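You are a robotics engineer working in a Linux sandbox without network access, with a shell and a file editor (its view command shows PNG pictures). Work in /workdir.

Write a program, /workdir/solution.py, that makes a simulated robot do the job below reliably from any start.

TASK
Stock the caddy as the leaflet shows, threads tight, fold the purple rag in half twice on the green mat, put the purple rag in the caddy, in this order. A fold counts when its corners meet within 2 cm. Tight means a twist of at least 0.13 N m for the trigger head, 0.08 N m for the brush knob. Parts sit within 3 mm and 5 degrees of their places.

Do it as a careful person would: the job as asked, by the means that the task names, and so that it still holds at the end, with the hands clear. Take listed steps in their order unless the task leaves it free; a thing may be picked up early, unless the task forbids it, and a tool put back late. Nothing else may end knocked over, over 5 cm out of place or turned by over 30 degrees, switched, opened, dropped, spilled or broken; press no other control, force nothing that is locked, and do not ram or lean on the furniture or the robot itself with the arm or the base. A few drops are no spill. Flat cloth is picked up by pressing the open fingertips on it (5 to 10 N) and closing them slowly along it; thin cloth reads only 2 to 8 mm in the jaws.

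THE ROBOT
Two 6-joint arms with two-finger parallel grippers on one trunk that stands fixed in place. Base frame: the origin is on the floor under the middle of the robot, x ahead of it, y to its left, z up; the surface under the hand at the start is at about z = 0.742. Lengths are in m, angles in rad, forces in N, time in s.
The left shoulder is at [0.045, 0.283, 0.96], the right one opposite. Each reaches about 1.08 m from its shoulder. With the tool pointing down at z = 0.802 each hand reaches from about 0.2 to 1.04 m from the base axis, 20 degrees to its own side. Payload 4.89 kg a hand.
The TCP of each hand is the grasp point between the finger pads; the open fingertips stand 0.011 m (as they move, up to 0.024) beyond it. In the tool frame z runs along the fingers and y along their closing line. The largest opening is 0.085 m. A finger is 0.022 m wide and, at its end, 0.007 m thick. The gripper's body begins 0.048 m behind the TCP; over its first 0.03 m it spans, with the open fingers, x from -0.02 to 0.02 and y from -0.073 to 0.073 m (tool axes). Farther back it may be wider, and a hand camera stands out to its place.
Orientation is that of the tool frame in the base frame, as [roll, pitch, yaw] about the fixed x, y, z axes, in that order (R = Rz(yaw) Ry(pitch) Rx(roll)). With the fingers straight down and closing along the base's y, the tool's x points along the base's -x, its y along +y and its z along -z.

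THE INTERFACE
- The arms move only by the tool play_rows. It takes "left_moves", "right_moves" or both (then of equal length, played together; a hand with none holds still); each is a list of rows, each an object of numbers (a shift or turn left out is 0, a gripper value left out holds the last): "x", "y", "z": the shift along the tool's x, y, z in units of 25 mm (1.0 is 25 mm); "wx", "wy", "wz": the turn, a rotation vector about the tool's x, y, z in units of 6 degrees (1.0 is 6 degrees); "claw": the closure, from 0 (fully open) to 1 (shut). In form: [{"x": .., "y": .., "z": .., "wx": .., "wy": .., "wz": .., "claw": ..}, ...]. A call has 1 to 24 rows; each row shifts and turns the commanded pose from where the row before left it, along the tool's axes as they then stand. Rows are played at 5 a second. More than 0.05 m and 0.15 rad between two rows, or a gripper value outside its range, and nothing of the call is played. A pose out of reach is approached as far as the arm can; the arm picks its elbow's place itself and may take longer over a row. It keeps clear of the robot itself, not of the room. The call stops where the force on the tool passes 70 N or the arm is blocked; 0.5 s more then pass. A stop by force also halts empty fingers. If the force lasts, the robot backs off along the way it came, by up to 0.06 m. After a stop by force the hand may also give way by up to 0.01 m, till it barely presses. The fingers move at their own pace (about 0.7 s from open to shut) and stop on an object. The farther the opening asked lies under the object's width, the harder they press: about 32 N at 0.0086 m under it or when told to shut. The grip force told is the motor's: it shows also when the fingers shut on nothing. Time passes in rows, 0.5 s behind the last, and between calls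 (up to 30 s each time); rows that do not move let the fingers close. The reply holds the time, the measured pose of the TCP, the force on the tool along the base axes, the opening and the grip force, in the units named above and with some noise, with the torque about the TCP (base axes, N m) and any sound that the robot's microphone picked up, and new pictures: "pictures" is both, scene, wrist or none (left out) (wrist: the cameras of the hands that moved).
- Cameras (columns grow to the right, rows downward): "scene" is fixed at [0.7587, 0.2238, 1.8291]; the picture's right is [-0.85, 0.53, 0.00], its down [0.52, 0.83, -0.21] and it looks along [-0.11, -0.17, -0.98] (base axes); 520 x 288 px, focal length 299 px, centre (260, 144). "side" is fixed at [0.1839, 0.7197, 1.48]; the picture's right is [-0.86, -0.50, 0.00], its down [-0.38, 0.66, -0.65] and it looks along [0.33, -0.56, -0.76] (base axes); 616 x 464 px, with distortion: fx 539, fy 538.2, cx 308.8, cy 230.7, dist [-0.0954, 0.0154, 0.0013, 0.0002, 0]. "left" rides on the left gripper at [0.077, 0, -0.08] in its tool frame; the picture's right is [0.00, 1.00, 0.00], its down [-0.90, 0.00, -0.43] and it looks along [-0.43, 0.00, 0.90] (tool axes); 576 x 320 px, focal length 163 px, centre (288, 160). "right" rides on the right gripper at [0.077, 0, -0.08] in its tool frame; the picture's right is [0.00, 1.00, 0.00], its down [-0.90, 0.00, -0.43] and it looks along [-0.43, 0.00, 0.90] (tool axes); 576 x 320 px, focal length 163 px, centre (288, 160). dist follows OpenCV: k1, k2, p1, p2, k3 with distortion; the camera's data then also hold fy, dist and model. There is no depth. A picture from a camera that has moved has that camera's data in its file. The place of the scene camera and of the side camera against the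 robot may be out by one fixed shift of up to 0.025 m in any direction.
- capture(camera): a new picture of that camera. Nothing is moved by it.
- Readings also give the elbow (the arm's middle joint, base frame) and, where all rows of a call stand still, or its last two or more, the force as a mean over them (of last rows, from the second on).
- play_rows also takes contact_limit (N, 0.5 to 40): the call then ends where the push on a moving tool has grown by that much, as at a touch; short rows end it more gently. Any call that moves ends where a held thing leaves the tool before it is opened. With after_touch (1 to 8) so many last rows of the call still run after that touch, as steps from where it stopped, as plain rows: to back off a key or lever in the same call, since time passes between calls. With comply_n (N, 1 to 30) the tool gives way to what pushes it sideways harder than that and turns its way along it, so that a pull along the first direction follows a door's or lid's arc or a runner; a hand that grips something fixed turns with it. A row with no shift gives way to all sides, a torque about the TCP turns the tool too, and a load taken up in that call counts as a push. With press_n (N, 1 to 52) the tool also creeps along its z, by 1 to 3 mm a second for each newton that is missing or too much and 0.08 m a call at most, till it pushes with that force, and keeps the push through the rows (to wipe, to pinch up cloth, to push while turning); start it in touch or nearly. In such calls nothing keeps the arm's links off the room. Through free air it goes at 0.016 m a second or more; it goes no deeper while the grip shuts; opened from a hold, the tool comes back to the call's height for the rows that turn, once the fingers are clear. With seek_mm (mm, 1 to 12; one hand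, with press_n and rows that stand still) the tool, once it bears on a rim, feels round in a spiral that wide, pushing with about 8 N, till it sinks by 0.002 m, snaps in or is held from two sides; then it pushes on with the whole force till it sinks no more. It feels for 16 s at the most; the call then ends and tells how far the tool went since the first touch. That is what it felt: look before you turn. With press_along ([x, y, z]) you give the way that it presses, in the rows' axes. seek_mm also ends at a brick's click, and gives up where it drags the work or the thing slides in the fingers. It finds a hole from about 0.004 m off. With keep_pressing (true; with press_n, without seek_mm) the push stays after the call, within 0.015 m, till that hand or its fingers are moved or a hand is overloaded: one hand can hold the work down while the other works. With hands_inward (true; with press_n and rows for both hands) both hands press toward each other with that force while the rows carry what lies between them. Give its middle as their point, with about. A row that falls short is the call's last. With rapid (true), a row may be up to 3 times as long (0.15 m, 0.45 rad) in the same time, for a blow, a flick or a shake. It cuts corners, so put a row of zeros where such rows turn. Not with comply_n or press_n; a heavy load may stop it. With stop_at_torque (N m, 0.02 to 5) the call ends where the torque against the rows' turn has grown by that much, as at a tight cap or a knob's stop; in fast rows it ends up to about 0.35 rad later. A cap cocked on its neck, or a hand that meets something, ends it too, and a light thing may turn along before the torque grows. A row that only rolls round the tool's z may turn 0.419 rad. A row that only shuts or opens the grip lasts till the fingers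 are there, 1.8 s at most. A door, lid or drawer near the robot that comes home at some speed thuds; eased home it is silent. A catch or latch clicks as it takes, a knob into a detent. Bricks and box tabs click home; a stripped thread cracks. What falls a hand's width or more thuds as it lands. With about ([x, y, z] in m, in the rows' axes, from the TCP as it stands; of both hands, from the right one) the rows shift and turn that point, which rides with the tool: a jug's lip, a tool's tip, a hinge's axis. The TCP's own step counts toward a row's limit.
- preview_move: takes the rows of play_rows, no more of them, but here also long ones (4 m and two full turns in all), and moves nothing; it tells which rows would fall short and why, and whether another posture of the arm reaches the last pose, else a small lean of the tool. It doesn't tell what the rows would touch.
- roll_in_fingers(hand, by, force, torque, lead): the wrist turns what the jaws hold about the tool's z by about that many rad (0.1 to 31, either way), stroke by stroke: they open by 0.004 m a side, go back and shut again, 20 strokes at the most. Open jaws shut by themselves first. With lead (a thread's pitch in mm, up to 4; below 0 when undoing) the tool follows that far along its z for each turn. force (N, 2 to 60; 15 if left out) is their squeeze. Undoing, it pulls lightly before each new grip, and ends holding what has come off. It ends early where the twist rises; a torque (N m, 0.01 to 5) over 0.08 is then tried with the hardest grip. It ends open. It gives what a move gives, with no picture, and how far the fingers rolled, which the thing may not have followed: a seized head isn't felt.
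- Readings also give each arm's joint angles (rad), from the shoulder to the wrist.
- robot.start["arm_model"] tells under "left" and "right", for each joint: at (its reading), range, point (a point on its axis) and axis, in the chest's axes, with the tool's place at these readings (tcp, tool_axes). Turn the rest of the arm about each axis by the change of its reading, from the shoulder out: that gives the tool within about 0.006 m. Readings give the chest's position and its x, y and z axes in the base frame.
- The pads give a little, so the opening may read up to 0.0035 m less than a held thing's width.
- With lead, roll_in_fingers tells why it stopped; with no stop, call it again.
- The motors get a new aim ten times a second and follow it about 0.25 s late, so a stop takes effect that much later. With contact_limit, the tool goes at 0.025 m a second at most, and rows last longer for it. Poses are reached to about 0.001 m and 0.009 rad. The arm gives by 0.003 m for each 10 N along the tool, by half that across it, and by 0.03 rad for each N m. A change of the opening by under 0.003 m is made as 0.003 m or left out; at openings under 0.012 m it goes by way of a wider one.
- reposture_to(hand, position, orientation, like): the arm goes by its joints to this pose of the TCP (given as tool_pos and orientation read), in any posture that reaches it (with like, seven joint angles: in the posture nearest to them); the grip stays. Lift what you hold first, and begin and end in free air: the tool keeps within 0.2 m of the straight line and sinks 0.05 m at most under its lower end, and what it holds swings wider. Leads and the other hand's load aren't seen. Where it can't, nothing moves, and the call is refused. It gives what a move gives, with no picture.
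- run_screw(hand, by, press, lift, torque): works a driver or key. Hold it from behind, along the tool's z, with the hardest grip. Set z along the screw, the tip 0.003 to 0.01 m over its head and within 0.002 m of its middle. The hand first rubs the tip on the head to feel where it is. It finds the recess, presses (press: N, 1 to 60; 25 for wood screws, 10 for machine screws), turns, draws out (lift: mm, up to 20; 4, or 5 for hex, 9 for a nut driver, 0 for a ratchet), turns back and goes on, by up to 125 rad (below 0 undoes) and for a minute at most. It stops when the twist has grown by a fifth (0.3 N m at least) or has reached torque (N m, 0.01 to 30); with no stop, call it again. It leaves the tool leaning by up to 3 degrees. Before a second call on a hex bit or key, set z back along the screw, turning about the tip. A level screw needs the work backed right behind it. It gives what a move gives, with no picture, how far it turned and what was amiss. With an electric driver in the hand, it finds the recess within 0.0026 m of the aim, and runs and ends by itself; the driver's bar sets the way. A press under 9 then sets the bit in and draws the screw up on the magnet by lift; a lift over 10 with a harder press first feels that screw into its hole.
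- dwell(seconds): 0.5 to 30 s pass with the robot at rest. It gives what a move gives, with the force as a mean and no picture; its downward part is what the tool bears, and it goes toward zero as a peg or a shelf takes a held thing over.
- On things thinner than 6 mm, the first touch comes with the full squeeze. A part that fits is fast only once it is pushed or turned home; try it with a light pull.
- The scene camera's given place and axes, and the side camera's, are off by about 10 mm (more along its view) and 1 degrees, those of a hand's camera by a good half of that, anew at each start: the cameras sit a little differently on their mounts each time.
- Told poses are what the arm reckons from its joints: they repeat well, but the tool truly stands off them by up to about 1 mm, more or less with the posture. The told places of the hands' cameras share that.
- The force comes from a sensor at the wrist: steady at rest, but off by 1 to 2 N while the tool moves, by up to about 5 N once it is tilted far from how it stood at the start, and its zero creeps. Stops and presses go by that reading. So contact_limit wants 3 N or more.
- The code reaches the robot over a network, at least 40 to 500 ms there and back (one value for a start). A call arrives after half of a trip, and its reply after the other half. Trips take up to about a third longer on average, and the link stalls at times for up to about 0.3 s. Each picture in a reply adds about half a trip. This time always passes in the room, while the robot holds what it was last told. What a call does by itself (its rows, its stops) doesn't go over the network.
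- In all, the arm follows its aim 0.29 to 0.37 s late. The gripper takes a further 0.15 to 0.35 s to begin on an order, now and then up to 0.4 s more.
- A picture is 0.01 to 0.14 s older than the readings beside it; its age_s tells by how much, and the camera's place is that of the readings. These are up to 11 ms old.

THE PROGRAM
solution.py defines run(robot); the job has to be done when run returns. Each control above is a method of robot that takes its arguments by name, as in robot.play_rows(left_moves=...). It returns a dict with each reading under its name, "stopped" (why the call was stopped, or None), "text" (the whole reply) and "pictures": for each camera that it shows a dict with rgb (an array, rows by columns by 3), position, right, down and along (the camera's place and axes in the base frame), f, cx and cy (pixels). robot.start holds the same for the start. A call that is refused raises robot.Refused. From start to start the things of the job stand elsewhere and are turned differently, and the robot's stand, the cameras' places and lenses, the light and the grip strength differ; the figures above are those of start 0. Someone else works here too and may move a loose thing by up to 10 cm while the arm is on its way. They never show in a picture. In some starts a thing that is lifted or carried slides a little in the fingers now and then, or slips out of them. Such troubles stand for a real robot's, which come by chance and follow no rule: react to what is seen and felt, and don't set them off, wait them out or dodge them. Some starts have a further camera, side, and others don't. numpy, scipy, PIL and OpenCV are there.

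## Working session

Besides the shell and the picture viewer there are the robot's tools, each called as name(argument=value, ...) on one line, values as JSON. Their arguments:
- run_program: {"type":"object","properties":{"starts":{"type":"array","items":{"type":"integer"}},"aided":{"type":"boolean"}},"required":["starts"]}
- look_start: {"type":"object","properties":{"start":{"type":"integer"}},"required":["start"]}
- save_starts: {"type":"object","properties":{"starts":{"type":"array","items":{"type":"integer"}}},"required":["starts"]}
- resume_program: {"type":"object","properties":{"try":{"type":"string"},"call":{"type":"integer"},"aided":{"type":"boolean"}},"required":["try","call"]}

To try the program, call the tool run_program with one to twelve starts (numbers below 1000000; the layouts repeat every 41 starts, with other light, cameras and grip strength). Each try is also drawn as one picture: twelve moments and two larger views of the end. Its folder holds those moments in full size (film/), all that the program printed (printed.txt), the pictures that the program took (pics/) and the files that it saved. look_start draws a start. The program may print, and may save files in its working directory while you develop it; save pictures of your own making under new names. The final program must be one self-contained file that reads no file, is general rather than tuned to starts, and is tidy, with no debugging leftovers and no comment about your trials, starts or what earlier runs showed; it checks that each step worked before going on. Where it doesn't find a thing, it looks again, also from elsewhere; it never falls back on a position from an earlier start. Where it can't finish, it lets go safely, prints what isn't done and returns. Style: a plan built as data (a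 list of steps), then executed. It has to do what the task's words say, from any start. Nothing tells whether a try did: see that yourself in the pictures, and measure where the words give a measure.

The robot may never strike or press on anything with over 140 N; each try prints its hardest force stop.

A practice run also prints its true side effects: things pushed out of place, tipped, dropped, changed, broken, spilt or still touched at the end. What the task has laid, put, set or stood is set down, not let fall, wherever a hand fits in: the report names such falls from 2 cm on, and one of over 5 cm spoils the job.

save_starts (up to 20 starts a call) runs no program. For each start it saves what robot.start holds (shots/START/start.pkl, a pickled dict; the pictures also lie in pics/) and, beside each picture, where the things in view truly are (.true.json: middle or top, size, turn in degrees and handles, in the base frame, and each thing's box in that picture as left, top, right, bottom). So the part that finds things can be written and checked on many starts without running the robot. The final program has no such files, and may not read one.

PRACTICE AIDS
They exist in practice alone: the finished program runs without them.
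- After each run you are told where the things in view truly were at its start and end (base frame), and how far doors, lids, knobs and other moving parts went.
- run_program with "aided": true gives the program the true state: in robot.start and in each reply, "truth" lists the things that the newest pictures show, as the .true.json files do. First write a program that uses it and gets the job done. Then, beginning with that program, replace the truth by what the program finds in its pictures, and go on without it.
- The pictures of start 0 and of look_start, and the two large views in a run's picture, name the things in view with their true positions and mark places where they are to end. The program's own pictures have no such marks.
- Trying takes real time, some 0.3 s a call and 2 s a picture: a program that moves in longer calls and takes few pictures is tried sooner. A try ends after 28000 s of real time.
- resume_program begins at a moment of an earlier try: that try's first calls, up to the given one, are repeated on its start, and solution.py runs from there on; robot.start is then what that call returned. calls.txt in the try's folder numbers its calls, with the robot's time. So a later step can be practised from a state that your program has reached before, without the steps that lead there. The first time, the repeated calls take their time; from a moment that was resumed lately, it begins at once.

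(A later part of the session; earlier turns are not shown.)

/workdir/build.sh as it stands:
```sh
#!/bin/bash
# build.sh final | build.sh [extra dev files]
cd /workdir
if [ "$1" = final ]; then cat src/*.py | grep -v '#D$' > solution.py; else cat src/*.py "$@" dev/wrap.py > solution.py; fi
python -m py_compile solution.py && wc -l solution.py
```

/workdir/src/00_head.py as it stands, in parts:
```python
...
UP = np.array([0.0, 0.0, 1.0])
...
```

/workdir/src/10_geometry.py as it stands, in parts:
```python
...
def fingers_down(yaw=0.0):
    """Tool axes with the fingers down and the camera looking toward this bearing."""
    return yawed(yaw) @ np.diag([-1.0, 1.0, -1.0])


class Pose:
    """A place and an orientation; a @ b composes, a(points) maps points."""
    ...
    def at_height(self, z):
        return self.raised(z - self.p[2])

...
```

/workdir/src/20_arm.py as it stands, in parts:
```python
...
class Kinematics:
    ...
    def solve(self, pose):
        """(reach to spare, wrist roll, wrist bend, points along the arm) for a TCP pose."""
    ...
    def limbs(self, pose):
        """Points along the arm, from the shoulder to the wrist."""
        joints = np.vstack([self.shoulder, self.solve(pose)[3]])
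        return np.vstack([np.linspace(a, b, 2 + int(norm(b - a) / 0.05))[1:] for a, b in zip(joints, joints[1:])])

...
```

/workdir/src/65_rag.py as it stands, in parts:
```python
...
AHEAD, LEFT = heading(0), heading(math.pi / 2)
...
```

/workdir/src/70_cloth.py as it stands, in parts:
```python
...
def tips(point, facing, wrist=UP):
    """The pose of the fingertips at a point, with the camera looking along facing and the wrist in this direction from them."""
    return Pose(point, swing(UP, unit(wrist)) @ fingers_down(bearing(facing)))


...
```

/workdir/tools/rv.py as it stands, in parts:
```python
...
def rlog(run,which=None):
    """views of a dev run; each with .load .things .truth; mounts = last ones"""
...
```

```bash
cd /workdir && cat src/20_arm.py && cat src/65_rag.py
```

```text
# ---------------------------------------------------------------- arms

FULL_OPENING = 0.085
ROW_SHIFT, ROW_TURN = 0.025, math.radians(6)
MAX_ROWS = 24
WRIST_RANGE = 2.9
LIMB_RADIUS = 0.075
CRUISE = TABLE + 0.21
MIRROR = np.diag([1.0, -1.0, 1.0])


def finger_reach(opening):
    """How far the fingertips stand beyond the TCP at this opening."""
    return float(np.interp(opening, [0, 0.017, 0.038, 0.059, 0.085], [0.024, 0.0243, 0.0227, 0.0189, 0.0107]))


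class Kinematics:
    """The elbow-up posture of one arm, with lengths taken from the robot's own model."""

    def __init__(self, start, side):
        model = start["arm_model"][side]
        self.flip = np.eye(3) if side == "left" else MIRROR
        point = (np.array(model["point"]) + start["chest position"]) @ self.flip
        tcp = (np.array(model["tcp"]) + start["chest position"]) @ self.flip
        across = np.array(model["axis"][1]) @ self.flip
        along_wrist = np.array(model["axis"][5]) @ self.flip

        def in_plane(v):
            return norm(v - across * (v @ across))

        centre = point[5] + along_wrist * ((point[6] - point[5]) @ along_wrist)
        self.base = point[0]
        self.upper, self.fore = in_plane(point[3] - point[1]), in_plane(point[4] - point[3])
        self.link, self.hand = in_plane(centre - point[4]), norm(tcp - centre)
        self.offset = abs((centre - self.base) @ across)
        self.shoulder = self.base @ self.flip

    def solve(self, pose):
        """(reach to spare, wrist roll, wrist bend, points along the arm) for a TCP pose."""
        z, x = self.flip @ pose.R[:, 2], self.flip @ pose.R[:, 0]
        centre = self.flip @ pose.p - self.hand * z
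        v = centre - self.base
        pan = -bearing(v) - math.asin(min(1.0, self.offset / math.hypot(v[0], v[1])))
        across, out = np.array([math.sin(pan), math.cos(pan), 0.0]), heading(-pan)
        link = unit(np.cross(z, across))
        wrist = v - self.link * link
        r, h = wrist @ out, wrist[2]
        span = math.hypot(r, h)
        cosine = (self.upper ** 2 + span ** 2 - self.fore ** 2) / (2 * self.upper * span)
        rise = math.atan2(h, r) + math.acos(np.clip(cosine, -1, 1))
        elbow = self.base + self.upper * (math.cos(rise) * out + math.sin(rise) * UP)
        roll = math.atan2(np.cross(-link, x) @ -z, -link @ x)
        points = np.array([elbow, self.base + r * out + h * UP, self.base + wrist, centre]) @ self.flip
        spare = min(self.upper + self.fore - span, span - 0.2)
        return spare, roll, math.asin(np.clip(z @ across, -1, 1)), points

    def limbs(self, pose):
        """Points along the arm, from the shoulder to the wrist."""
        joints = np.vstack([self.shoulder, self.solve(pose)[3]])
        return np.vstack([np.linspace(a, b, 2 + int(norm(b - a) / 0.05))[1:] for a, b in zip(joints, joints[1:])])

    def reaches(self, pose, spare=0.006):
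        left, roll, bend, _ = self.solve(pose)
        return left > spare and abs(roll) < WRIST_RANGE and abs(bend) < 1.2

    def pulled_in(self, pose, spare=0.008):
        """The pose, drawn toward the shoulder or away from it as far as it must be to lie within reach."""
        outward = unit((pose.p - self.shoulder) * [1, 1, 0])
        for _ in range(3):
            left, _, _, points = self.solve(pose)
            pose = pose.shifted(outward * max(0.0, spare - left) * np.sign(0.5 - norm(points[1] - self.shoulder)))
        return pose

    def upright(self, point, roll):
        """The pose with the fingers down at this point, or as near as can be, and the wrist rolled this far."""
        pose = self.pulled_in(Pose(point, fingers_down()), 0.012)
        rolls = {yaw: self.solve(Pose(pose.p, fingers_down(yaw)))[1] for yaw in np.radians(np.arange(-180, 180, 5))}
        return Pose(pose.p, fingers_down(min(rolls, key=lambda yaw: abs(rolls[yaw] - roll))))


@dataclass
class Load:
    """What a hand holds, and the least opening that shows it is still there.

    A rigid part also has its kind, its pose in the tool frame, and the pose from which it was taken; cloth hangs down.
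    """
    name: str
    least: float
    kind: "Kind" = None
    pose: Pose = None
    origin: Pose = None
    hang: float = 0.0

    @property
    def points(self):
        return self.pose(self.kind.shape.vertices) if self.kind else np.array([[0, 0, self.hang]])


class Arm:
    """One arm: its latest readings, and rows that take its tool from pose to pose."""

    def __init__(self, body, side):
        self.body, self.side = body, side
        self.kin = Kinematics(body.robot.start, side)
        self.mount, self.cast = Pose(), (MAT_TINT, 4.5)
        self.load = None

    def reading(self, name):
        return self.body.readings[f"{self.side}_{name}"]

    @property
    def pose(self):
        return Pose(self.reading("tool_pos"), Rotation.from_euler("xyz", self.reading("orientation")).as_matrix())

    @property
    def opening(self):
        return self.reading("width")

    @property
    def force(self):
        return np.array(self.reading("contact_force"))

    @property
    def moment(self):
        return np.array(self.reading("moment"))

    @property
    def held(self):
        """The pose of the part in the hand."""
        return self.pose @ self.load.pose

    def holding(self, pose):
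        """The pose of the tool that puts the part in the hand at this pose."""
        return pose @ self.load.pose.inverse()

    @property
    def roll(self):
        return self.kin.solve(self.pose)[1]

    def look(self):
        return View(self.body.call("capture", camera=self.side)["pictures"][self.side], self)

    def between(self, a, b):
        """Poses from a to b as a function of 0..1, rolling the way the wrist's range allows."""
        lean = swing(a.axis, b.axis)
        lean_vector, twist = turn_vector(lean), turn_vector((lean @ a.R).T @ b.R)[2]

        def path(t, roll):
            return Pose(a.p + t * (b.p - a.p), turn(lean_vector * t) @ a.R @ yawed(roll * t))

        rolls = np.unwrap([self.kin.solve(path(t, twist))[1] for t in np.linspace(0, 1, 5)])
        if abs(rolls[-1]) > math.pi:
            twist -= math.copysign(2 * math.pi, twist)
        return (lambda t: path(t, twist)), math.hypot(norm(lean_vector), twist)

    def rows(self, poses, start=None):
        """The rows that step through these poses."""
        rows, last = [], start or self.pose
        for pose in poses:
            step = last.inverse() @ pose
            values = [*(step.p / ROW_SHIFT), *(turn_vector(step.R) / ROW_TURN)]
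            rows.append(dict(zip(("x", "y", "z", "wx", "wy", "wz"), map(float, values))))
            last = pose
        return rows

    def play(self, rows, **options):
        return self.body.play({self: rows}, **options)

    def move(self, *poses, **options):
        """Go through these poses; tells whether the arm got there without a stop."""
        return self.body.move({self: poses}, **options)

    def aloft(self, pose):
        """The pose, raised till the wrist, the hand and its load pass over everything on the table."""
        points = gripper_shape(self.opening).vertices
        if self.load:
            points = np.vstack([points, self.load.points])
        lowest = min(pose(points)[:, 2].min(), self.kin.solve(pose)[3][1:, 2].min() - LIMB_RADIUS)
        return pose.raised(max(0.0, CRUISE - lowest))

    def route(self, goal):
        """Poses that lead up, across and down to the goal."""
        start, stride = self.pose, 0.038
        path, angle = self.between(start, goal)
        count = math.ceil(max(norm(goal.p - start.p) / stride, angle / 0.13, 1))
        level = [self.aloft(path(t)) for t in np.linspace(0, 1, count + 1)]
        up, down = ([end.at_height(z) for z in np.arange(end.p[2], top.p[2], stride)[1:]]
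                    for end, top in ((start, level[0]), (goal, level[-1])))
        return [self.kin.pulled_in(pose) for pose in up + level + down[::-1]] + [goal]

    def travel(self, goal):
        self.body.travel({self: goal})

    def shift(self, by, **options):
        return self.move(self.pose.shifted(by), **options)

    def rest(self, rows=2, **options):
        return self.play([{"x": 0.0}] * rows, **options)

    def set_opening(self, opening):
        self.play([{"claw": float(np.clip(1 - opening / FULL_OPENING, 0, 1))}])


class Body:
    """Both arms, and the calls that move them."""

    def __init__(self, robot):
        self.robot, self.readings = robot, dict(robot.start)
        self.left, self.right = self.arms = [Arm(self, side) for side in SIDES]

    def other(self, arm):
        return self.right if arm is self.left else self.left

    def call(self, name, **arguments):
        try:
            reply = getattr(self.robot, name)(**arguments)
        except self.robot.Refused as refusal:
            raise Trouble(f"the robot refused a move ({refusal})") from None
        self.readings.update(reply)
        return reply

    def play(self, rows, **options):
        """Play the rows of one arm or of both; tells whether they all ran."""
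        for first in range(0, max(map(len, rows.values())), MAX_ROWS):
            moves = {f"{arm.side}_moves": part[first:first + MAX_ROWS] for arm, part in rows.items()}
            stopped = self.call("play_rows", **moves, **options)["stopped"]
            for arm in rows:
                if arm.load and (arm.opening < arm.load.least or f"({arm.side} hand): the held thing left" in (stopped or "")):
                    load, arm.load = arm.load, None
                    raise Trouble(f"the {load.name} slipped from the {arm.side} hand")
            if stopped:
                return False
        return True

    def move(self, routes, step=0.045, spin=0.14, **options):
        """Take each arm through its poses, leg by leg together, by at most step and spin a row."""
        poses = {arm: [arm.pose] for arm in routes}
        for leg in range(max(map(len, routes.values()))):
            paths, count = {}, 1
            for arm, route in routes.items():
                a, b = poses[arm][-1], route[min(leg, len(route) - 1)]
                paths[arm], angle = arm.between(a, b)
                count = max(count, math.ceil(norm(b.p - a.p) / step), math.ceil(angle / spin))
            for arm, path in paths.items():
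                poses[arm] += [path((i + 1) / count) for i in range(count)]
        return self.play({arm: arm.rows(way[1:]) for arm, way in poses.items()}, **options)

    def travel(self, goals):
        """Take these arms over everything to their goals; cloth that slides off an empty hand only makes them pause."""
        for _ in range(3):
            ran = self.move({arm: arm.route(goal) for arm, goal in goals.items()})
            if ran and all(norm(arm.pose.p - goal.p) < 0.03 for arm, goal in goals.items()):
                return
            trace("NOT THERE", self.readings["text"][:300])  #D
            if not ran and "the held thing left" not in self.readings["stopped"]:
                break
        raise Trouble(f"an arm was stopped on its way ({self.readings['stopped'] or 'it fell short'})")

    def park(self, *arms):
        """Take these arms out of the way, unless they are already."""
        goals = {arm: Pose([0.36, 0.56, 1.05] @ arm.kin.flip, fingers_down()) for arm in arms}
        if any(norm(arm.pose.p - goal.p) > 0.01 for arm, goal in goals.items()):
            self.travel(goals)

    def nearest(self, point):
        return min(self.arms, key=lambda arm: norm(point - arm.kin.shoulder))




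# ---------------------------------------------------------------- seeing the rag

RAG_SIDES = np.array([0.276, 0.292])
LAYER = 0.004
BITE_GAP, PRESSED_LAYER, FINGER = 0.0065, 0.0033, 0.007
AHEAD, LEFT = heading(0), heading(math.pi / 2)


class Outline:
    """An outline on the table, counter-clockwise, with the axes of the least rectangle round it."""

    def __init__(self, points, views=()):
        self.points, flat = points * [1, 1, 0] + UP * TABLE, points[:, :2].astype(np.float32)
        self.views, self.area = views, cv2.contourArea(flat)
        middle, _, degrees = cv2.minAreaRect(flat)
        self.middle, self.axes = np.r_[middle, TABLE], [heading(math.radians(degrees + 90 * i)) for i in range(4)]

    @classmethod
    def planned(cls, place, length, width):
        corners = place(oblong(length, width, 0))
        return cls(np.vstack([np.linspace(a, b, 60, endpoint=False) for a, b in zip(corners, np.roll(corners, -1, 0))]))

    def axis(self, toward):
        return max(self.axes, key=lambda axis: axis @ toward)

    def corner(self, a, b):
        """Where the sides that face the directions a and b meet."""
        apex = self.points[(self.points @ (a + b)).argmax()]
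        near = self.points[np.linalg.norm(self.points - apex, axis=1) < 0.025] - apex
        return apex + a * (near @ a).max() + b * (near @ b).max()

    def spans(self, toward):
        """Its length along the axis nearest to this direction, and across that, each at both ends."""
        a = self.axis(toward)
        b = np.cross(UP, a)
        return np.array([[(self.corner(u, side) - self.corner(-u, side)) @ u for side in (v, -v)] for u, v in ((a, b), (b, a))])

    def measures(self, toward, size, under, over, fill=0.93):
        """Whether it is a rectangle of this size, along this direction and across, within these bounds."""
        spans = self.spans(toward)
        excess = spans - np.array(size)[:, None]
        trace("    measures", (spans * 1000).round().ravel(), (np.array(size) * 1000).round(), round(self.area / spans.mean(1).prod(), 3))  #D
        return (excess > -under).all() and (excess < np.array(over)[:, None]).all() and self.area > fill * spans.mean(1).prod()

    def bite(self, tip, opening, layers):
        """The upright fingertips, moved along their closing line till one stands outside the nearer edge, and tipped to bring it low."""
        local = tip.local(self.points)
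        crossings = np.r_[local[abs(local[:, 0]) < 0.012, 1], 1.0]
        nearest = crossings[abs(crossings).argmin()]
        if abs(nearest) > opening:
            return tip
        outward = np.sign(nearest) * tip.R[:, 1]
        edge = (np.sign(nearest) * crossings[abs(crossings - nearest) < 0.012]).max()
        tipped = swing(UP, UP * (opening + FINGER) + outward * PRESSED_LAYER * layers)
        return Pose(tip.p + outward * (edge + BITE_GAP - opening / 2), tipped @ tip.R)

    def hems(self, inside, open_side):
        """Stretches between two sharp corners that may be one side of the rag, likelier where the stripes run out across them.

        Gives (likelihood, both ends); an end is a point this far inside the corner and the way in which the side leaves it.
        Of a rag that has been folded, the open side is likelier than the crease.
        """
        def smooth(values, width):
            return ndimage.gaussian_filter1d(values, width, axis=0, mode="wrap")

        points = smooth(self.points, 1.5)
        steps = np.linalg.norm(points - np.roll(points, 1, 0), axis=1)
        ahead, behind = (unit(np.roll(points, -reach, 0) - points) for reach in (12, -12))
        sharp = np.arctan2(np.cross(ahead, behind)[:, 2], -(ahead * behind).sum(1))
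        inward = np.cross(UP, unit(ahead - behind))
        shades = np.stack([sample(view.light, view.project(points + 0.01 * inward + LAYER * UP)) for view in self.views], 1)
        ripple = smooth(abs(smooth(shades, 1) - smooth(shades, 2)).mean(1), 5)
        striped = np.minimum(ripple / np.percentile(ripple, 75), 1)
        corners = np.flatnonzero((sharp == ndimage.maximum_filter1d(sharp, 21, mode="wrap")) & (sharp > 0.5))
        found = []
        for i, j in itertools.permutations(corners, 2):
            stretch = (i + np.arange(1, (j - i) % len(points))) % len(points)
            length, bends = steps[stretch].sum(), (sharp[np.intersect1d(stretch, corners)] ** 2).sum()
            if 0.2 < length < 0.35 and norm(points[j] - points[i]) > 0.17:
                ends = [(points[k] + inside * inward[k], unit(points[(k + way) % len(points)] - points[k])) for k, way in ((i, 22), (j, -22))]
                likelihood = np.minimum(sharp[[i, j]], 1.4).sum() + 2 * striped[stretch].mean() - 0.4 * bends - 12 * abs(length - 0.265)
                found.append((likelihood - inward[stretch].mean(0) @ open_side, ends))
        return found


def rag_outline(bench, views, height):
    """The outline of the largest purple patch, taken to lie at this height over the table; None if there is none."""
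    plan = bench.mat(plan_grid(*[np.arange(low - 0.12, high, 0.002) for low, high in BENCH.T], height))
    for view, thing in itertools.product(views, bench.others()):
        view.labels[view.silhouette(thing.shape, thing.pose, 2) & ~view.mask("purple")] = UNSEEN
    mask = mostly(views, plan, lambda view: view.mask("purple")).astype(np.uint8)
    for operation in (cv2.MORPH_CLOSE, cv2.MORPH_OPEN):
        mask = cv2.morphologyEx(mask, operation, np.ones((3, 3)))
    contours = cv2.findContours(mask, cv2.RETR_EXTERNAL, cv2.CHAIN_APPROX_NONE)[0]
    outline = max((Outline(plan[contour[:, 0, 1], contour[:, 0, 0]], views) for contour in contours), key=lambda it: it.area, default=None)
    return outline if outline and outline.area > 0.005 else None


def look_at_rag(bench, layers=1):
    """The rag's outline, seen by both hands from right above it; if it isn't there, the whole bench is searched."""
    for attempt in range(5):
        if bench.rag:
            middle, goals = bench.rag.middle, {}
            for arm, aside in zip(bench.body.arms, (0.13, -0.13)):
                goals[arm] = arm.kin.pulled_in(Pose(middle + LEFT * aside + UP * 0.29, fingers_down()), 0.015)
            bench.body.travel(goals)
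            bench.rag = rag_outline(bench, [arm.look() for arm in bench.body.arms], LAYER * max(1, 0.7 * layers))
            trace("rag", bench.rag)  #D
            if bench.rag and norm(bench.rag.middle - middle) < 0.05:
                return bench.rag
        if not bench.rag:
            bench.rag = rag_outline(bench, bench.tour(-0.025 * (attempt % 3)), LAYER)
    raise Trouble("the rag is not to be found")
```

```bash
cd /workdir && cat src/50_bench.py && cat src/55_planner.py && cat src/00_head.py
```

```text
# ---------------------------------------------------------------- what is known of the bench

# Where the left and the right hand look from: x and y from the middle of the mat, and the camera's bearing.
SURVEY = (((-0.08, 0.14, 0), (-0.08, -0.42, 0)), ((0.14, 0.16, 100), (0.14, -0.42, -100)), ((0.17, 0.46, 155), (0.12, -0.12, -155)),
          ((0.02, 0.52, -120), (0.02, -0.1, 120)), ((-0.12, 0.45, -30), (-0.12, -0.15, 30)))
IN_PLACE = (0.002, 0.002, 0.002, 0.02, 0.02, 0.02)
IN_SEAT = (0.003, 0.003, 0.003, 0.05, 0.05, 0.1)


class Bench:
    """The mat, each thing as last seen, the parts seated in the caddy, the clutter, grips that missed, the rag's folds and each step's troubles."""

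    def __init__(self, body):
        self.body, self.things, self.seated, self.misses, self.folds = body, {}, {}, [], []
        self.mat = self.clutter = self.rag = None
        self.troubles, self.clearance = Counter(), LIMB_RADIUS

    def others(self, kind=None):
        return [thing for other, thing in self.things.items() if other is not kind]

    def note(self, kind, sighting):
        """Keep a sighting; doubtful ones in the same space are dropped, and the seated parts go with the caddy."""
        for other in PARTS:
            rival = self.things.get(other)
            if rival and not kind.flat and rival.merit < min(SURE, sighting.merit):
                if (kind.shape.depth(sighting.pose.local(rival.pose(other.shape.skin))) < -0.002).mean() > 0.03:
                    del self.things[other]
        self.things[kind] = sighting
        for part, place in self.seated.items():
            self.things[part] = Sighting(part.shape, self.things[caddy].pose @ place)

    def tour(self, lift=0.0):
        """Pictures of the whole bench, by both hands, from all round."""
        views = []
        for stops in SURVEY:
            goals = {}
            for arm, (x, y, facing) in zip(self.body.arms, stops):
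                pose = arm.kin.pulled_in(Pose(self.mat([x, y, 0.32 + lift]), fingers_down(math.radians(facing))), 0.015)
                goals[arm] = pose if arm.kin.reaches(pose) else arm.kin.upright(pose.p, arm.kin.solve(pose)[1] * 0.9)
            self.body.travel(goals)
            views += [arm.look() for arm in self.body.arms]
        return views

    def calibrate(self):
        """Find the mat and the caddy, and with them how the cameras sit on the hands; then find all else."""
        arms, pictures = self.body.arms, self.body.robot.start["pictures"]
        first = [View(pictures[arm.side], arm) for arm in arms] + [View(pictures["scene"])]
        self.mat = locate_flat(first, green_mat, range(-20, 21, 4))
        views = self.tour()
        mat = Sighting(MAT, self.mat)
        fit(views, [mat], (12, 8, 5), by_colour=True, arms=arms)
        box = self.recognise(views, caddy)
        fit(views, [mat, box], (6, 4), by_colour=True, arms=arms)
        box = best_fit(views, caddy, [box.pose])
        fit(views, [mat, box], arms=arms)
        self.mat = mat.pose
        self.take_stock(views)
        if self.things[caddy].merit < LIKELY:
            raise Trouble("the caddy is not to be seen")
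        fit(views, [mat, *(thing for thing in self.things.values() if thing.merit > SURE)], (2, 1.5, 1.5), arms=arms)
        self.see_the_rest(views)

    def see_the_rest(self, views):
        """Note the rag, and all else that stands on the table."""
        self.clutter = clutter(views, self.mat, self.others())
        self.rag = rag_outline(self, views, LAYER)

    def recognise(self, views, kind):
        """The best fit of a thing to these views, wherever it is."""
        hints = [self.things[kind].pose] if kind in self.things else []
        if kind.flat:
            return best_fit(views, kind, [*hints, locate_flat(views, kind, range(0, 180, 4))], self.others(kind))
        if kind is tube and rack in self.things:
            hints.append(self.things[rack].pose @ TUBE_HOLDER)
        best = search(views, kind, self.mat, self.others(kind), hints)
        if kind.ends_alike and hints and kind.gap(best.pose @ end_for_end(kind.shape), hints[0]) < 0.02:
            best.pose = best.pose @ end_for_end(kind.shape)
        if best.merit < kind.least_merit:
            best.merit = 0.0
        return best

    def take_stock(self, views):
        """Find all loose things that these views don't show where they were."""
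        for kind in (caddy, rack, *PARTS):
            if kind not in self.seated:
                found = refine(views, kind, self.things[kind].pose, self.others(kind)) if kind in self.things else None
                if not found or found.merit < SURE:
                    found = self.recognise(views, kind)
                if found.merit > LIKELY or kind is caddy:
                    self.note(kind, found)
                else:
                    self.things.pop(kind, None)

    def handiest(self, point):
        """The arm that is over this point already, else the one whose shoulder is nearer to it."""
        over = [arm for arm in self.body.arms if norm((arm.pose.p - point)[:2]) < 0.08]
        return over[0] if over else self.body.nearest(point)

    def look_round(self, arm, point):
        """Three pictures from round a point, with the hand above everything."""
        self.body.park(self.body.other(arm))
        views, first = [], math.copysign(2.0, arm.roll)
        for roll in (first, 0.0, -first):
            over = arm.aloft(arm.kin.upright(point, roll))
            arm.travel(arm.kin.upright(over([0.02, 0, 0]), roll))
            views.append(arm.look().without_load())
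        return views

    def examine(self, kind):
        """Find a thing afresh from close by; if it isn't there, look over the whole bench for it."""
        for attempt in range(3):
            if kind in self.things:
                point = self.things[kind].middle
                found = self.recognise(self.look_round(self.handiest(point), point), kind)
                if found.merit > SURE - 0.04 * attempt:
                    self.note(kind, found)
                    if norm(found.middle - point) < 0.06:
                        return found
                    continue
            self.take_stock(self.tour(-0.025 * (attempt % 3)))
        raise Trouble(f"the {kind.name} is not to be found")

    def shows(self, view, kind):
        """Whether this one picture bears out the pose of a part."""
        known = self.things[kind].pose
        here = refine([view], kind, known, self.others(kind), (2, 1.5), IN_PLACE)
        return here.score > 0.48 and kind.gap(here.pose, known) < 0.005

    def caddy_moved(self, view):
        """Whether this picture shows the caddy elsewhere than it was; if so, that is noted."""
        known = self.things[caddy].pose
        here = refine([view], caddy, known, self.others(caddy), (2, 1.5))
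        found = max(here, self.recognise([view], caddy), key=lambda sighting: sighting.score - 0.05 * (sighting is not here))
        moved = found.merit > LIKELY and caddy.gap(found.pose, known) > 0.004
        if moved:
            self.note(caddy, found)
        return moved

    def see_caddy(self, point):
        """Find the caddy afresh in pictures from round a point of it; gives the pictures."""
        views = self.look_round(self.handiest(point), point)
        box = self.recognise(views, caddy)
        if box.merit > LIKELY:
            self.note(caddy, box)
        return views

    def is_seated(self, kind, place):
        """Look at the caddy from close by, and tell whether this part sits at its place in it."""
        views = self.see_caddy(self.things[caddy].pose(place.p))
        wanted = self.things[caddy].pose @ place
        found = refine(views, kind, wanted, self.others(kind), play=IN_SEAT)
        self.things[kind] = found
        return found.merit > LIKELY and kind.gap(found.pose, wanted) < 0.005


class Survey:
    """The first step: find the mat and all that stands on and round it."""

    def __str__(self):
        return "look over the bench"

    def do(self, bench):
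        bench.calibrate()

    def recover(self, bench):
        for arm in bench.body.arms:
            arm.mount = Pose()
        bench.things.clear()


# ---------------------------------------------------------------- choosing grips

STEEPEST = math.radians(62)
RELEASE = 0.008


class Room:
    """The obstacles round a hand, as points; each is drawn down to the table, since the hand comes from above."""

    def __init__(self, bench, kind=None):
        points = np.vstack([thing.pose(thing.shape.surface) for thing in bench.others(kind)])
        points = np.vstack([points - UP * down for down in np.arange(0, 0.2, 0.012)])
        points = points[points[:, 2] > TABLE]
        self.known = points[np.unique(np.rint(points / [0.003, 0.003, 0.008]), axis=0, return_index=True)[1]]
        self.kind, self.clutter, self.mat, self.misses, self.clearance = kind, bench.clutter, bench.mat, bench.misses, bench.clearance
        self.tree = cKDTree(np.vstack([self.known, self.clutter]))

    def admits(self, arm, tool, rise):
        """Whether the arm reaches this pose of the tool, and one so much higher, with its links clear of everything."""
        return (arm.kin.reaches(tool) and arm.kin.reaches(tool.raised(rise))
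                and self.tree.query(arm.kin.limbs(tool), distance_upper_bound=0.1)[0].min() > self.clearance)

    def gaps(self, pose, opening):
        """How far each piece of the hand stays from the known things, and from the clutter."""
        hand = gripper_shape(opening)
        low, high = hand.vertices.min(0) - 0.025, hand.vertices.max(0) + 0.025
        for points in (self.known, self.clutter):
            local = pose.local(points)
            local = local[((local > low) & (local < high)).all(1)]
            yield np.array([solid.gap(local) for solid in hand.solids])

    def cost(self, arm, pose, grip, opening, rise):
        """How awkward a grip is with the thing at this pose, and the way up from there; infinite if it can't be had."""
        tool = pose @ grip.pose
        slant, floor = math.pi - tool.tilt, tool(gripper_shape(grip.width).vertices)[:, 2].min() - TABLE
        if slant > STEEPEST or floor < 0.5 * MM or not self.admits(arm, tool, rise):
            return math.inf
        known, clutter = self.gaps(tool, opening)
        if known.min() < MM:
            return math.inf
        cost = (1 / (1 + np.maximum(np.r_[known, clutter], 0) / 0.006) ** 2).sum() - 300 * np.minimum(clutter, 0).sum()
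        cost += 2 * sum(norm(miss.p - tool.p) < 0.02 and miss.axis @ tool.axis > 0.98 for miss in self.misses)
        for back in (0.03, 0.06) if slant > 0.3 else ():
            known, clutter = self.gaps(tool.shifted(-back * tool.axis), opening)
            cost += 200 * np.maximum(0.004 - np.r_[known, clutter], 0).max()
        # Near the end of its reach the arm can't rise straight.
        for lift in (0.07, 0.1, 0.13, 0.16, 0.19):
            above = arm.kin.pulled_in(tool.raised(lift))
            drawn = (above.p - tool.p) * [1, 1, 0]
            if norm(drawn) > 0.002:
                points = pose.raised(lift).shifted(drawn).local(self.known)
                if min(*next(self.gaps(above, opening)), *(solid.gap(points) for solid in self.kind.shape.solids)) < 0.003:
                    return math.inf
                cost += 10 * norm(drawn)
        return cost + max(0.0, 1.5 - floor / MM) + 1.5 * slant ** 2 + 0.02 * arm.kin.solve(tool)[1] ** 2

    def easiest(self, arm, poses, grip, opening, rise=0.05):
        """Of these poses of the thing, the one at which the grip costs least: (cost, pose)."""
        return min(((self.cost(arm, pose, grip, opening, rise), pose) for pose in poses), key=lambda item: item[0])

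    def clear_arc(self, arm, pose, grip, way):
        """How far the hand can turn the thing at this pose, clockwise (way 1) or back (way -1)."""
        for angle in np.arange(0.1, 6, 0.1):
            tool = pose.turned(yawed(-way * angle), pose.p) @ grip.pose
            if not self.admits(arm, tool, 0.0) or min(map(min, self.gaps(tool, grip.width + RELEASE + 0.002))) < 0.004:
                break
        return angle - 0.1

    def free_spots(self, arms, count=3):
        """Places on the mat, within these arms' reach, that lie farthest from everything."""
        spots = self.mat(plan_grid(np.arange(-0.12, 0.15, 0.02), np.arange(-0.38, 0.39, 0.02), 0.0)).reshape(-1, 3)
        spots = np.array([spot for spot in spots if all(arm.kin.solve(Pose(spot + UP * 0.2, fingers_down()))[0] > 0.02 for arm in arms)])
        free = cKDTree(self.tree.data[:, :2]).query(spots[:, :2])[0]
        chosen = []
        for spot in spots[np.argsort(-free)]:
            if all(norm(spot - other) > 0.06 for other in chosen):
                chosen.append(spot)
        return [Pose(spot).at_height(TABLE) for spot in chosen[:count]]


@dataclass
class Carry:
    """A way to move a thing: by which arm and grip, from which pose to which, and whether that is its seat."""
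    cost: float
    arm: Arm
    grip: Grip
    start: Pose
    end: Pose
    home: bool


def levelled(kind, pose):
    """The same pose of a round thing, turned about its axis so that its y lies level."""
    if kind.symmetry or pose.tilt < 0.05:
        return pose
    y = unit(np.cross(UP, pose.axis))
    return Pose(pose.p, np.c_[np.cross(y, pose.axis), y, pose.axis])


def resting(kind, spot, R):
    """The thing with this orientation on a spot of the table, turned every way about the vertical."""
    shape = kind.shape
    pose = Pose(spot.p - R @ shape.middle, R).at_height(TABLE - (shape.vertices @ R[2]).min())
    return [pose.turned(yawed(yaw), spot.p) for yaw in np.radians(np.arange(0, 360, 20))]


def choose_carry(bench, seat):
    """The best way to take a part to its seat or, failing that, to a place and pose from which it can get there."""
    kind, room = seat.kind, Room(bench, seat.kind)
    starts = [levelled(kind, bench.things[kind].pose) @ twist for twist in kind.alike()]
    picks = []
    for arm, grip in itertools.product(bench.body.arms, kind.grips):
        cost, start = room.easiest(arm, starts, grip, grip.opening)
        picks += [(cost + 0.3 * grip.rank, arm, grip, start)] if cost < math.inf else []
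    picks.sort(key=lambda pick: pick[0])
    home = bench.things[caddy].pose @ seat.place

    def seated(arm, grip, start):
        if seat.thread and (grip.rank or grip.pose.axis[2] > (-0.999 if kind.symmetry else -0.85)):
            return []
        return starts if seat.is_lodged(bench) else [home @ twist for twist in seat.twists()]

    @functools.cache
    def spots(arm):
        return room.free_spots({arm, bench.body.nearest(home.p)})

    def standing(arm, grip, start):
        return [pose for spot in spots(arm) for pose in resting(kind, spot, np.eye(3))] if kind is not tube else []

    def lying(arm, grip, start):
        up = min((sign * np.cross(UP, grip.pose.R[:, 1]) for sign in (-1, 1)), key=lambda up: up @ grip.pose.axis)
        R = start.R if abs(start.axis[2]) < 0.3 else np.array([UP, np.cross(up, UP), up])
        poses = [pose for spot in spots(arm) for pose in resting(kind, spot, R)]
        return [pose for pose in poses if can_stand_up(*np.r_[pose.p, turn_vector(pose.R)].round(4))]

    @functools.cache
    def can_stand_up(*place):
        """Whether a hand has an easy grip on the part, lying so, by which it can also hold it upright."""
        poses = [levelled(kind, Pose(place[:3], turn(place[3:]))) @ twist for twist in kind.alike(2)]
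        return any(room.easiest(arm, poses, grip, grip.opening)[0] < 3.5 and holds_upright(arm, grip)
                   for grip in kind.grips if math.pi - grip.pose.tilt < STEEPEST for arm in bench.body.arms)

    @functools.cache
    def holds_upright(arm, grip):
        poses = standing(arm, grip, None) + seated(arm, grip, None)
        return any(room.cost(arm, pose, grip, grip.width + RELEASE, 0.05) < math.inf for pose in poses)

    for ends in (seated,) if seat.is_lodged(bench) else (seated, standing, lying):
        best = None
        for cost, arm, grip, start in picks:
            if best and cost > best.cost or cost > picks[0][0] + 3:
                break
            poses = ends(arm, grip, start)
            if poses:
                more, end = room.easiest(arm, poses, grip, grip.width + RELEASE, seat.entry + 0.02 if ends is seated else 0.05)
                if ends is seated and seat.thread and more < math.inf:
                    stroke = sum(room.clear_arc(arm, end, grip, way) for way in (1, -1))
                    more += 4 / stroke if stroke > (math.pi if kind.symmetry else 0.6) else math.inf
                if cost + more < (best.cost if best else math.inf):
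                    best = Carry(cost + more, arm, grip, start, end, ends is seated)
        if best:
            return best
    raise Trouble(f"no hand can get at the {kind.name}")


"""Stock the chair-kit caddy as its leaflet shows, then fold the rag and put it in.

The hand cameras do the seeing: they calibrate themselves on the mat and the caddy,
and every part is found by fitting its shape to the edges in several pictures.
Each grasp is planned against what was seen, and each step is checked afterwards.
"""
import functools
import itertools
import math
from collections import Counter
from dataclasses import dataclass, field, replace

import cv2
import numpy as np
from scipy import ndimage
from scipy.spatial import ConvexHull, cKDTree
from scipy.spatial.transform import Rotation

SIDES = ("left", "right")
UP = np.array([0.0, 0.0, 1.0])
MM = 0.001
TABLE = 0.742


class Trouble(Exception):
    """A step went wrong in a way that a new attempt may put right."""


class Undone(Trouble):
    """What the step before had done no longer holds."""
```

```bash
cd /workdir && export OMP_NUM_THREADS=1 OPENBLAS_NUM_THREADS=1 && cat tools/t29.py | head -40; ls runs | tail -14; grep -n "NOT THERE" -B4 runs/035_start415/dev.txt | head -30 | cut -c1-400; grep -l "NOT THERE" runs/0[23]*/dev.txt | head -30
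```

```text
exec(open('tools/rv.py').read().split("if __name__")[0])
import json
b,V=rlog('025_start143',list(range(11))); views=[V[i] for i in range(10)]; c=np.array(V[9].truth['purple rag']['centre'])
bench0=Bench(b); bench0.mat=V[10].mat; bench0.things=V[10].things; O=rag_outline(bench0,sorted(views,key=lambda w:norm((w.pose.p-c)[:2]))[:2],LAYER); H=O.hems(); CL=bench0.mat.local(b.clutter)
def G(gs): return ' '.join('%s%d/%d~%d'%(g.arm.side[0],math.degrees(g.twist),round(180-math.degrees(g.poses[0].tilt)),round(g.cost*10)) for g in gs) if gs else 'NONE'
def setup(n):
    T={}
    for f in glob.glob(f'shots/{n}/pics/*.true.json'):
        d=json.load(open(f)); d=d['things'] if isinstance(d,dict) else d
        for t in d: T[t['name']+('_top' if 'top' in t else '')]=t
    t0=time.time(); bench=Bench(b); M=np.array(T['green mat_top']['top']); bench.mat=Pose(M).at_height(TABLE); bench.clutter=bench.mat(CL)
    t=T['caddy']; R=yawed(math.radians(t['yaw'])); bench.things[rack]=Sighting(RACK,bench.mat.shifted([0,0.41,0]))
    for step in PLAN[1:9]: bench.seated[step.kind]=step.place
    bench.note(caddy,Sighting(CADDY,Pose(np.array(t['centre'])-R@CADDY.middle,R).at_height(TABLE)))
    d=(np.array(T['purple rag']['centre'])-c)*[1,1,0]; rag=Outline(O.points+d); rag.hems=lambda:[(l,[(p+d,a) for p,a in e]) for l,e in H]
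    bench.rag=rag; return bench,rag,M,t
def one(n):
    t0=time.time(); bench,rag,M,t=setup(n); room=ClothRoom(bench); P=work_place(bench); m=P.p; g=Spread().choose(bench,room,sorted(rag.hems(),key=lambda h:-h[0])[:5],P)
    out='%2d mat %.2f %5.2f cad %.2f %4d place %5.2f %5.2f %2d | sp %s'%(n,*M[:2],t['centre'][1]-M[1],t['yaw'],*(m-M)[:2],math.degrees(P.yaw),G(g))
    flat=Outline.planned(P,.296,.276); room.rag=flat; g,tw,_=FIRST_FOLD.choose(room,b,-AHEAD); out+=' | f1 '+G(g)
    half=Outline.planned(P@Pose([-.07,0,0]),.15,.276); room.rag=half; g,tw2,_=SECOND_FOLD.choose(room,b,tw); out+=' | f2 %s %d'%(G(g),round(tw2[1]))
    bench.folds=[(tw,0),(tw2,0)]; q=Outline.planned((P@Pose([-.07,0,0])).shifted(tw2*.067),.15,.142)
    bench.rag=q
    try: out+=' | st '+G(PLAN[-1].choose(bench,q))
    except Trouble: out+=' | st NONE'
    return out+' %.0fs'%(time.time()-t0)
from multiprocessing import Pool
for l in Pool(2).imap(one,[int(a) for a in sys.argv[1:]] or range(41),1): print(l,flush=True)
034_start397
034_start407
035_start410
035_start413
035_start415
035_start416
035_start423
035_start424
035_start425
035_start427
035_start434
035_start436
035_start438
035_start444
65- 389 #123 v28 rag [ 0.632 -0.356] area 0.0342 open 0.43 top 40 d01,12,23,30,02,13 [35, 151, 141, 185, 134, 198] cz [32.  3.  3. 25.]
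66- 389 #123 v28    hem 3.24 [ 0.746 -0.306] [ 0.532 -0.366] inf 0
67- 389 #123 v28    hem 3.14 [ 0.532 -0.366] [ 0.696 -0.444] 0.499065850398866 0
68- 389 #123 v28 spread [ 0.747 -0.31   0.742] 0.4886824732413105  left tw0 lean6 c0.3 at [ 0.53 -0.37] right tw180 lean3 c0.2 at [ 0.692 -0.436]
69: 402 #125 v28 NOT THERE clock: 401.8
--
74-left_width: 0.0476
75-left_grip_force: 0.1
76-left_joint angles: [0.846, 1.138, 0.0, 0.248, 1.433, 1.625, 0.367]
77-left_elbow: [0.31, 0.1259, 1
78: 404 #126 v28 NOT THERE clock: 404.2
--
83-left_width: 0.0476
84-left_grip_force: 0.0
85-left_joint angles: [0.904, 1.166, 0.0, 0.281, 1.517, 1.649, 0.232]
86-left_elbow: [0.2959, 0.1091,
87: 406 #127 v28 NOT THERE clock: 406.4
--
94-left_joint angles: [0.908, 1.183, 0.0, 0.304, 1.564, 1.648, 0.216]
95-left_elbow: [0.297, 0.1059,
96- 406 #127 v28 TROUBLE an arm was stopped on its way (it fell short)
97- 406 #127 v28 ===== spread the rag on the mat
98: 408 #128 v28 NOT THERE clock: 407.5
--
103-left_width: 0.0476
104-left_grip_force: 0.1
105-left_joint angles: [0.906, 1.182, 0.0, 0.307, 1.566, 1.648, 0.216]
106-left_elbow: [0.297, 0.1059,
107: 409 #129 v28 NOT THERE clock: 408.7
--
runs/035_start415/dev.txt
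runs/035_start427/dev.txt
```

```bash
cd /workdir && sed -n 69,95p runs/035_start415/dev.txt | cut -c1-200; echo ....; grep -n "NOT THERE" -B3 -A10 runs/035_start427/dev.txt | head -40 | cut -c1-200; sed -n 120,130p runs/035_start415/calls.txt | cut -c1-200
```

```text
 402 #125 v28 NOT THERE clock: 401.8
left_tool_pos: [0.5536, -0.3216, 0.9747]
left_orientation: [3.108, 0.066, 2.66]
left_contact_force: [-0.5, -0.1, -0.3]
left_moment: [0.02, -0.06, 0.01]
left_width: 0.0476
left_grip_force: 0.1
left_joint angles: [0.846, 1.138, 0.0, 0.248, 1.433, 1.625, 0.367]
left_elbow: [0.31, 0.1259, 1
 404 #126 v28 NOT THERE clock: 404.2
left_tool_pos: [0.5238, -0.3554, 0.9422]
left_orientation: [3.082, 0.085, 2.47]
left_contact_force: [-0.3, -0.3, -0.2]
left_moment: [0.04, -0.05, 0.01]
left_width: 0.0476
left_grip_force: 0.0
left_joint angles: [0.904, 1.166, 0.0, 0.281, 1.517, 1.649, 0.232]
left_elbow: [0.2959, 0.1091,
 406 #127 v28 NOT THERE clock: 406.4
left_tool_pos: [0.5249, -0.3616, 0.9202]
left_orientation: [3.082, 0.091, 2.452]
left_contact_force: [-0.2, -0.5, -0.3]
left_moment: [0.05, -0.03, 0.02]
left_width: 0.0476
left_grip_force: 0.1
left_joint angles: [0.908, 1.183, 0.0, 0.304, 1.564, 1.648, 0.216]
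left_elbow: [0.297, 0.1059,
....
62- 308 #95 v17    hem 2.92 [ 0.791 -0.07 ] [ 0.548 -0.08 ] 1.0471975511965976 1
63- 308 #95 v17 spread [ 0.64  -0.191  0.742] 0.001961484281057547  left tw0 lean3 c0.0 at [ 0.545 -0.079] right tw0 lean3 c0.0 at [ 0.549 -0.31 ]
64- 320 #97 v17 STOPPED stopped in row 20 (left hand): the force on the tool passed its limit at 70 N (the readings are from after the stop); the commanded pose is now the measured one
65: 320 #97 v17 NOT THERE clock: 320.3
66-left_tool_pos: [0.5434, -0.0781, 0.8414]
67-left_orientation: [3.082, -0.005, 1.338]
68-left_contact_force: [0.0, 0.7, 1.1]
69-left_moment: [-0.09, 0.06, -0.04]
70-left_width: 0.0468
71-left_grip_force: 0.0
72-left_joint angles: [0.616, 0.632, 0.0, 1.553, 2.236, 1.597, -1.189]
73-left_elbow: [0.2611, 0.269,
74- 320 #97 v17 TROUBLE an arm was stopped on its way (stopped in row 20 (left hand): the force on the tool passed its limit at 70 N (the readings are from after the stop); the commanded pose is now t
75- 320 #97 v17 ===== spread the rag on the mat
--
83- 344 #107 v22    hem 2.95 [ 0.789 -0.071] [ 0.548 -0.078] 0.0 2
84- 344 #107 v22 spread [ 0.64  -0.191  0.742] 0.001961484281057547  left tw0 lean3 c0.0 at [ 0.545 -0.078] right tw0 lean3 c0.0 at [ 0.549 -0.311]
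85- 354 #109 v22 STOPPED stopped in row 20 (left hand): the force on the tool passed its limit at 70 N (the readings are from after the stop); the commanded pose is now the measured one
86: 354 #109 v22 NOT THERE clock: 354.3
87-left_tool_pos: [0.547, -0.0777, 0.8402]
88-left_orientation: [3.075, 0.002, 1.325]
89-left_contact_force: [0.5, 0.0, 4.4]
90-left_moment: [-0.06, 0.2, -0.03]
91-left_width: 0.0472
92-left_grip_force: 1.0
93-left_joint angles: [0.611, 0.628, 0.0, 1.564, 2.255, 1.593, -1.206]
94-left_elbow: [0.2598, 0.2712, 1
95- 354 #109 v22 TROUBLE an arm was stopped on its way (stopped in row 20 (left hand): the force on the tool passed its limit at 70 N (the readings are from after the stop); the commanded pose is now 
96- 354 #109 v22 ===== spread the rag on the mat
--
117- 429 #135 v29    hem 2.97 [ 0.768 -0.296] [ 0.525 -0.321] inf 5
118- 429 #135 v29 spread [ 0.64  -0.191  0.742] 0.001961484281057547  left tw0 lean3 c0.0 at [ 0.527 -0.099] right tw0 lean3 c0.0 at [ 0.522 -0.322]
119- 441 #137 v29 STOPPED stopped in row 24 (left hand): the force on the tool passed its limit at 70 N (the readings are from after the stop); the commanded pose is now the measured one
120: 441 #137 v29 NOT THERE clock: 441.2
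121-left_tool_pos: [0.5272, -0.0995, 0.8393]
122-left_orientation: [3.089, 0.003, 0.86]
123-left_contact_force: [0.5, -0.3, 3.4]
124-left_moment: [-0.04, 0.03, -0.01]
125-left_width: 0.0511
126-left_grip_force: 0.0
120 386.4 s capture
121 388.6 s play_rows
122 388.6 s capture
123 388.8 s capture
124 399.6 s play_rows
125 401.8 s play_rows
126 404.2 s play_rows
127 406.4 s play_rows
128 407.5 s play_rows
129 408.7 s play_rows
130 409.8 s play_rows
```

```bash
cd /workdir && export OMP_NUM_THREADS=1 OPENBLAS_NUM_THREADS=1 && ./build.sh >/dev/null && cat > tools/t60.py <<'E'
exec(open('tools/rv.py').read().split("if __name__")[0])
from scipy.spatial.distance import cdist
b,V=rlog('035_start415',[0])
L=Pose([0.5249,-0.3616,0.9202],Rotation.from_euler('xyz',[3.082,0.091,2.452]).as_matrix())
print(b.left.kin.solve(L))
lg=pickle.load(open('runs/035_start415/log.pkl','rb')); print(len(lg['items']))
for it in lg['items'][-3:]: print({k:np.round(v,3) for k,v in it['readings'].items() if 'pos' in k or 'orient' in k or 'elbow' in k})
for yawR in (0,.5,-.5):
    Rr=Pose([0.692,-0.436,0.794],fingers_down(yawR))
    for z in (.97,.92,.79):
        d=cdist(b.left.kin.limbs(L.at_height(z)),b.right.kin.limbs(Rr)); print(z,d.min().round(3),np.unravel_index(d.argmin(),d.shape),d.shape)
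print(b.left.kin.limbs(L).round(3)); print(b.right.kin.limbs(Rr).round(3))
# normal folds
for x,y in ((.75,-.28),(.5,-.28),(.5,-.18),(.75,-.1),(.5,-.35)):
    for lean in (0,.6):
        l=tips(np.array([x,y+.126,.77]),-LEFT,UP-AHEAD*math.tan(lean))@Pose([0,0,-.024]); r=tips(np.array([x,y-.126,.77]),LEFT,UP-AHEAD*math.tan(lean))@Pose([0,0,-.024])
        print(x,y,lean,cdist(b.left.kin.limbs(l),b.right.kin.limbs(r)).min().round(3))
E
python tools/t60.py
```

```text
(0.009375416608296105, 0.21724289808653732, 0.07780681215878169, array([[ 0.3022,  0.11  ,  1.1205],
       [ 0.5429, -0.1977,  1.1532],
       [ 0.4374, -0.2802,  1.1532],
       [ 0.4988, -0.3588,  1.1608]]))
29
{'left_tool_pos': array([ 0.699, -0.139,  1.03 ]), 'left_orientation': array([3.14 , 0.   , 3.138]), 'left_elbow': array([0.356, 0.226, 1.196]), 'right_tool_pos': array([ 0.747, -0.438,  1.032]), 'right_orientation': array([-3.14 , -0.002,  3.14 ]), 'right_elbow': array([ 0.245, -0.455,  1.341])}
{'left_tool_pos': array([ 0.619, -0.218,  1.032]), 'left_orientation': array([3.141, 0.002, 3.138]), 'left_elbow': array([0.327, 0.189, 1.196]), 'right_tool_pos': array([ 0.629, -0.489,  1.032]), 'right_orientation': array([-3.14,  0.  ,  3.14]), 'right_elbow': array([ 0.137, -0.441,  1.378])}
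{'left_tool_pos': array([ 0.619, -0.218,  1.032]), 'left_orientation': array([3.141, 0.002, 3.138]), 'left_elbow': array([0.327, 0.189, 1.196]), 'right_tool_pos': array([ 0.629, -0.489,  1.032]), 'right_orientation': array([-3.14,  0.  ,  3.14]), 'right_elbow': array([ 0.137, -0.441,  1.378])}
0.97 0.171 (np.int64(21), np.int64(12)) (22, 23)
0.92 0.165 (np.int64(21), np.int64(13)) (22, 23)
0.79 0.11 (np.int64(21), np.int64(19)) (22, 23)
0.97 0.171 (np.int64(21), np.int64(12)) (22, 23)
0.92 0.165 (np.int64(21), np.int64(13)) (22, 23)
0.79 0.11 (np.int64(21), np.int64(19)) (22, 23)
0.97 0.171 (np.int64(21), np.int64(12)) (22, 23)
0.92 0.165 (np.int64(21), np.int64(13)) (22, 23)
0.79 0.11 (np.int64(21), np.int64(19)) (22, 23)
[[ 0.087  0.386  0.978]
 [ 0.114  0.351  0.996]
 [ 0.141  0.317  1.013]
 [ 0.168  0.282  1.031]
 [ 0.194  0.248  1.049]
 [ 0.221  0.213  1.067]
 [ 0.248  0.179  1.085]
 [ 0.275  0.144  1.103]
 [ 0.302  0.11   1.12 ]
 [ 0.332  0.072  1.125]
 [ 0.362  0.033  1.129]
 [ 0.392 -0.005  1.133]
 [ 0.423 -0.044  1.137]
 [ 0.453 -0.082  1.141]
 [ 0.483 -0.121  1.145]
 [ 0.513 -0.159  1.149]
 [ 0.543 -0.198  1.153]
 [ 0.508 -0.225  1.153]
 [ 0.473 -0.253  1.153]
 [ 0.437 -0.28   1.153]
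 [ 0.468 -0.319  1.157]
 [ 0.499 -0.359  1.161]]
[[ 0.086 -0.426  0.999]
 [ 0.111 -0.433  1.038]
 [ 0.137 -0.439  1.077]
 [ 0.163 -0.445  1.116]
 [ 0.189 -0.451  1.155]
 [ 0.215 -0.458  1.194]
 [ 0.24  -0.464  1.233]
 [ 0.266 -0.47   1.272]
 [ 0.292 -0.477  1.311]
 [ 0.326 -0.485  1.277]
 [ 0.36  -0.493  1.243]
 [ 0.394 -0.501  1.208]
 [ 0.428 -0.51   1.174]
 [ 0.461 -0.518  1.139]
 [ 0.495 -0.526  1.105]
 [ 0.529 -0.534  1.07 ]
 [ 0.563 -0.543  1.036]
 [ 0.574 -0.499  1.036]
 [ 0.584 -0.456  1.036]
 [ 0.595 -0.412  1.036]
 [ 0.627 -0.42   1.036]
 [ 0.66  -0.428  1.036]
 [ 0.692 -0.436  1.036]]
0.75 -0.28 0 0.248
0.75 -0.28 0.6 0.248
0.5 -0.28 0 0.242
0.5 -0.28 0.6 0.236
0.5 -0.18 0 0.252
0.5 -0.18 0.6 0.252
0.75 -0.1 0 0.252
0.75 -0.1 0.6 0.252
0.5 -0.35 0 0.229
0.5 -0.35 0.6 0.215
```

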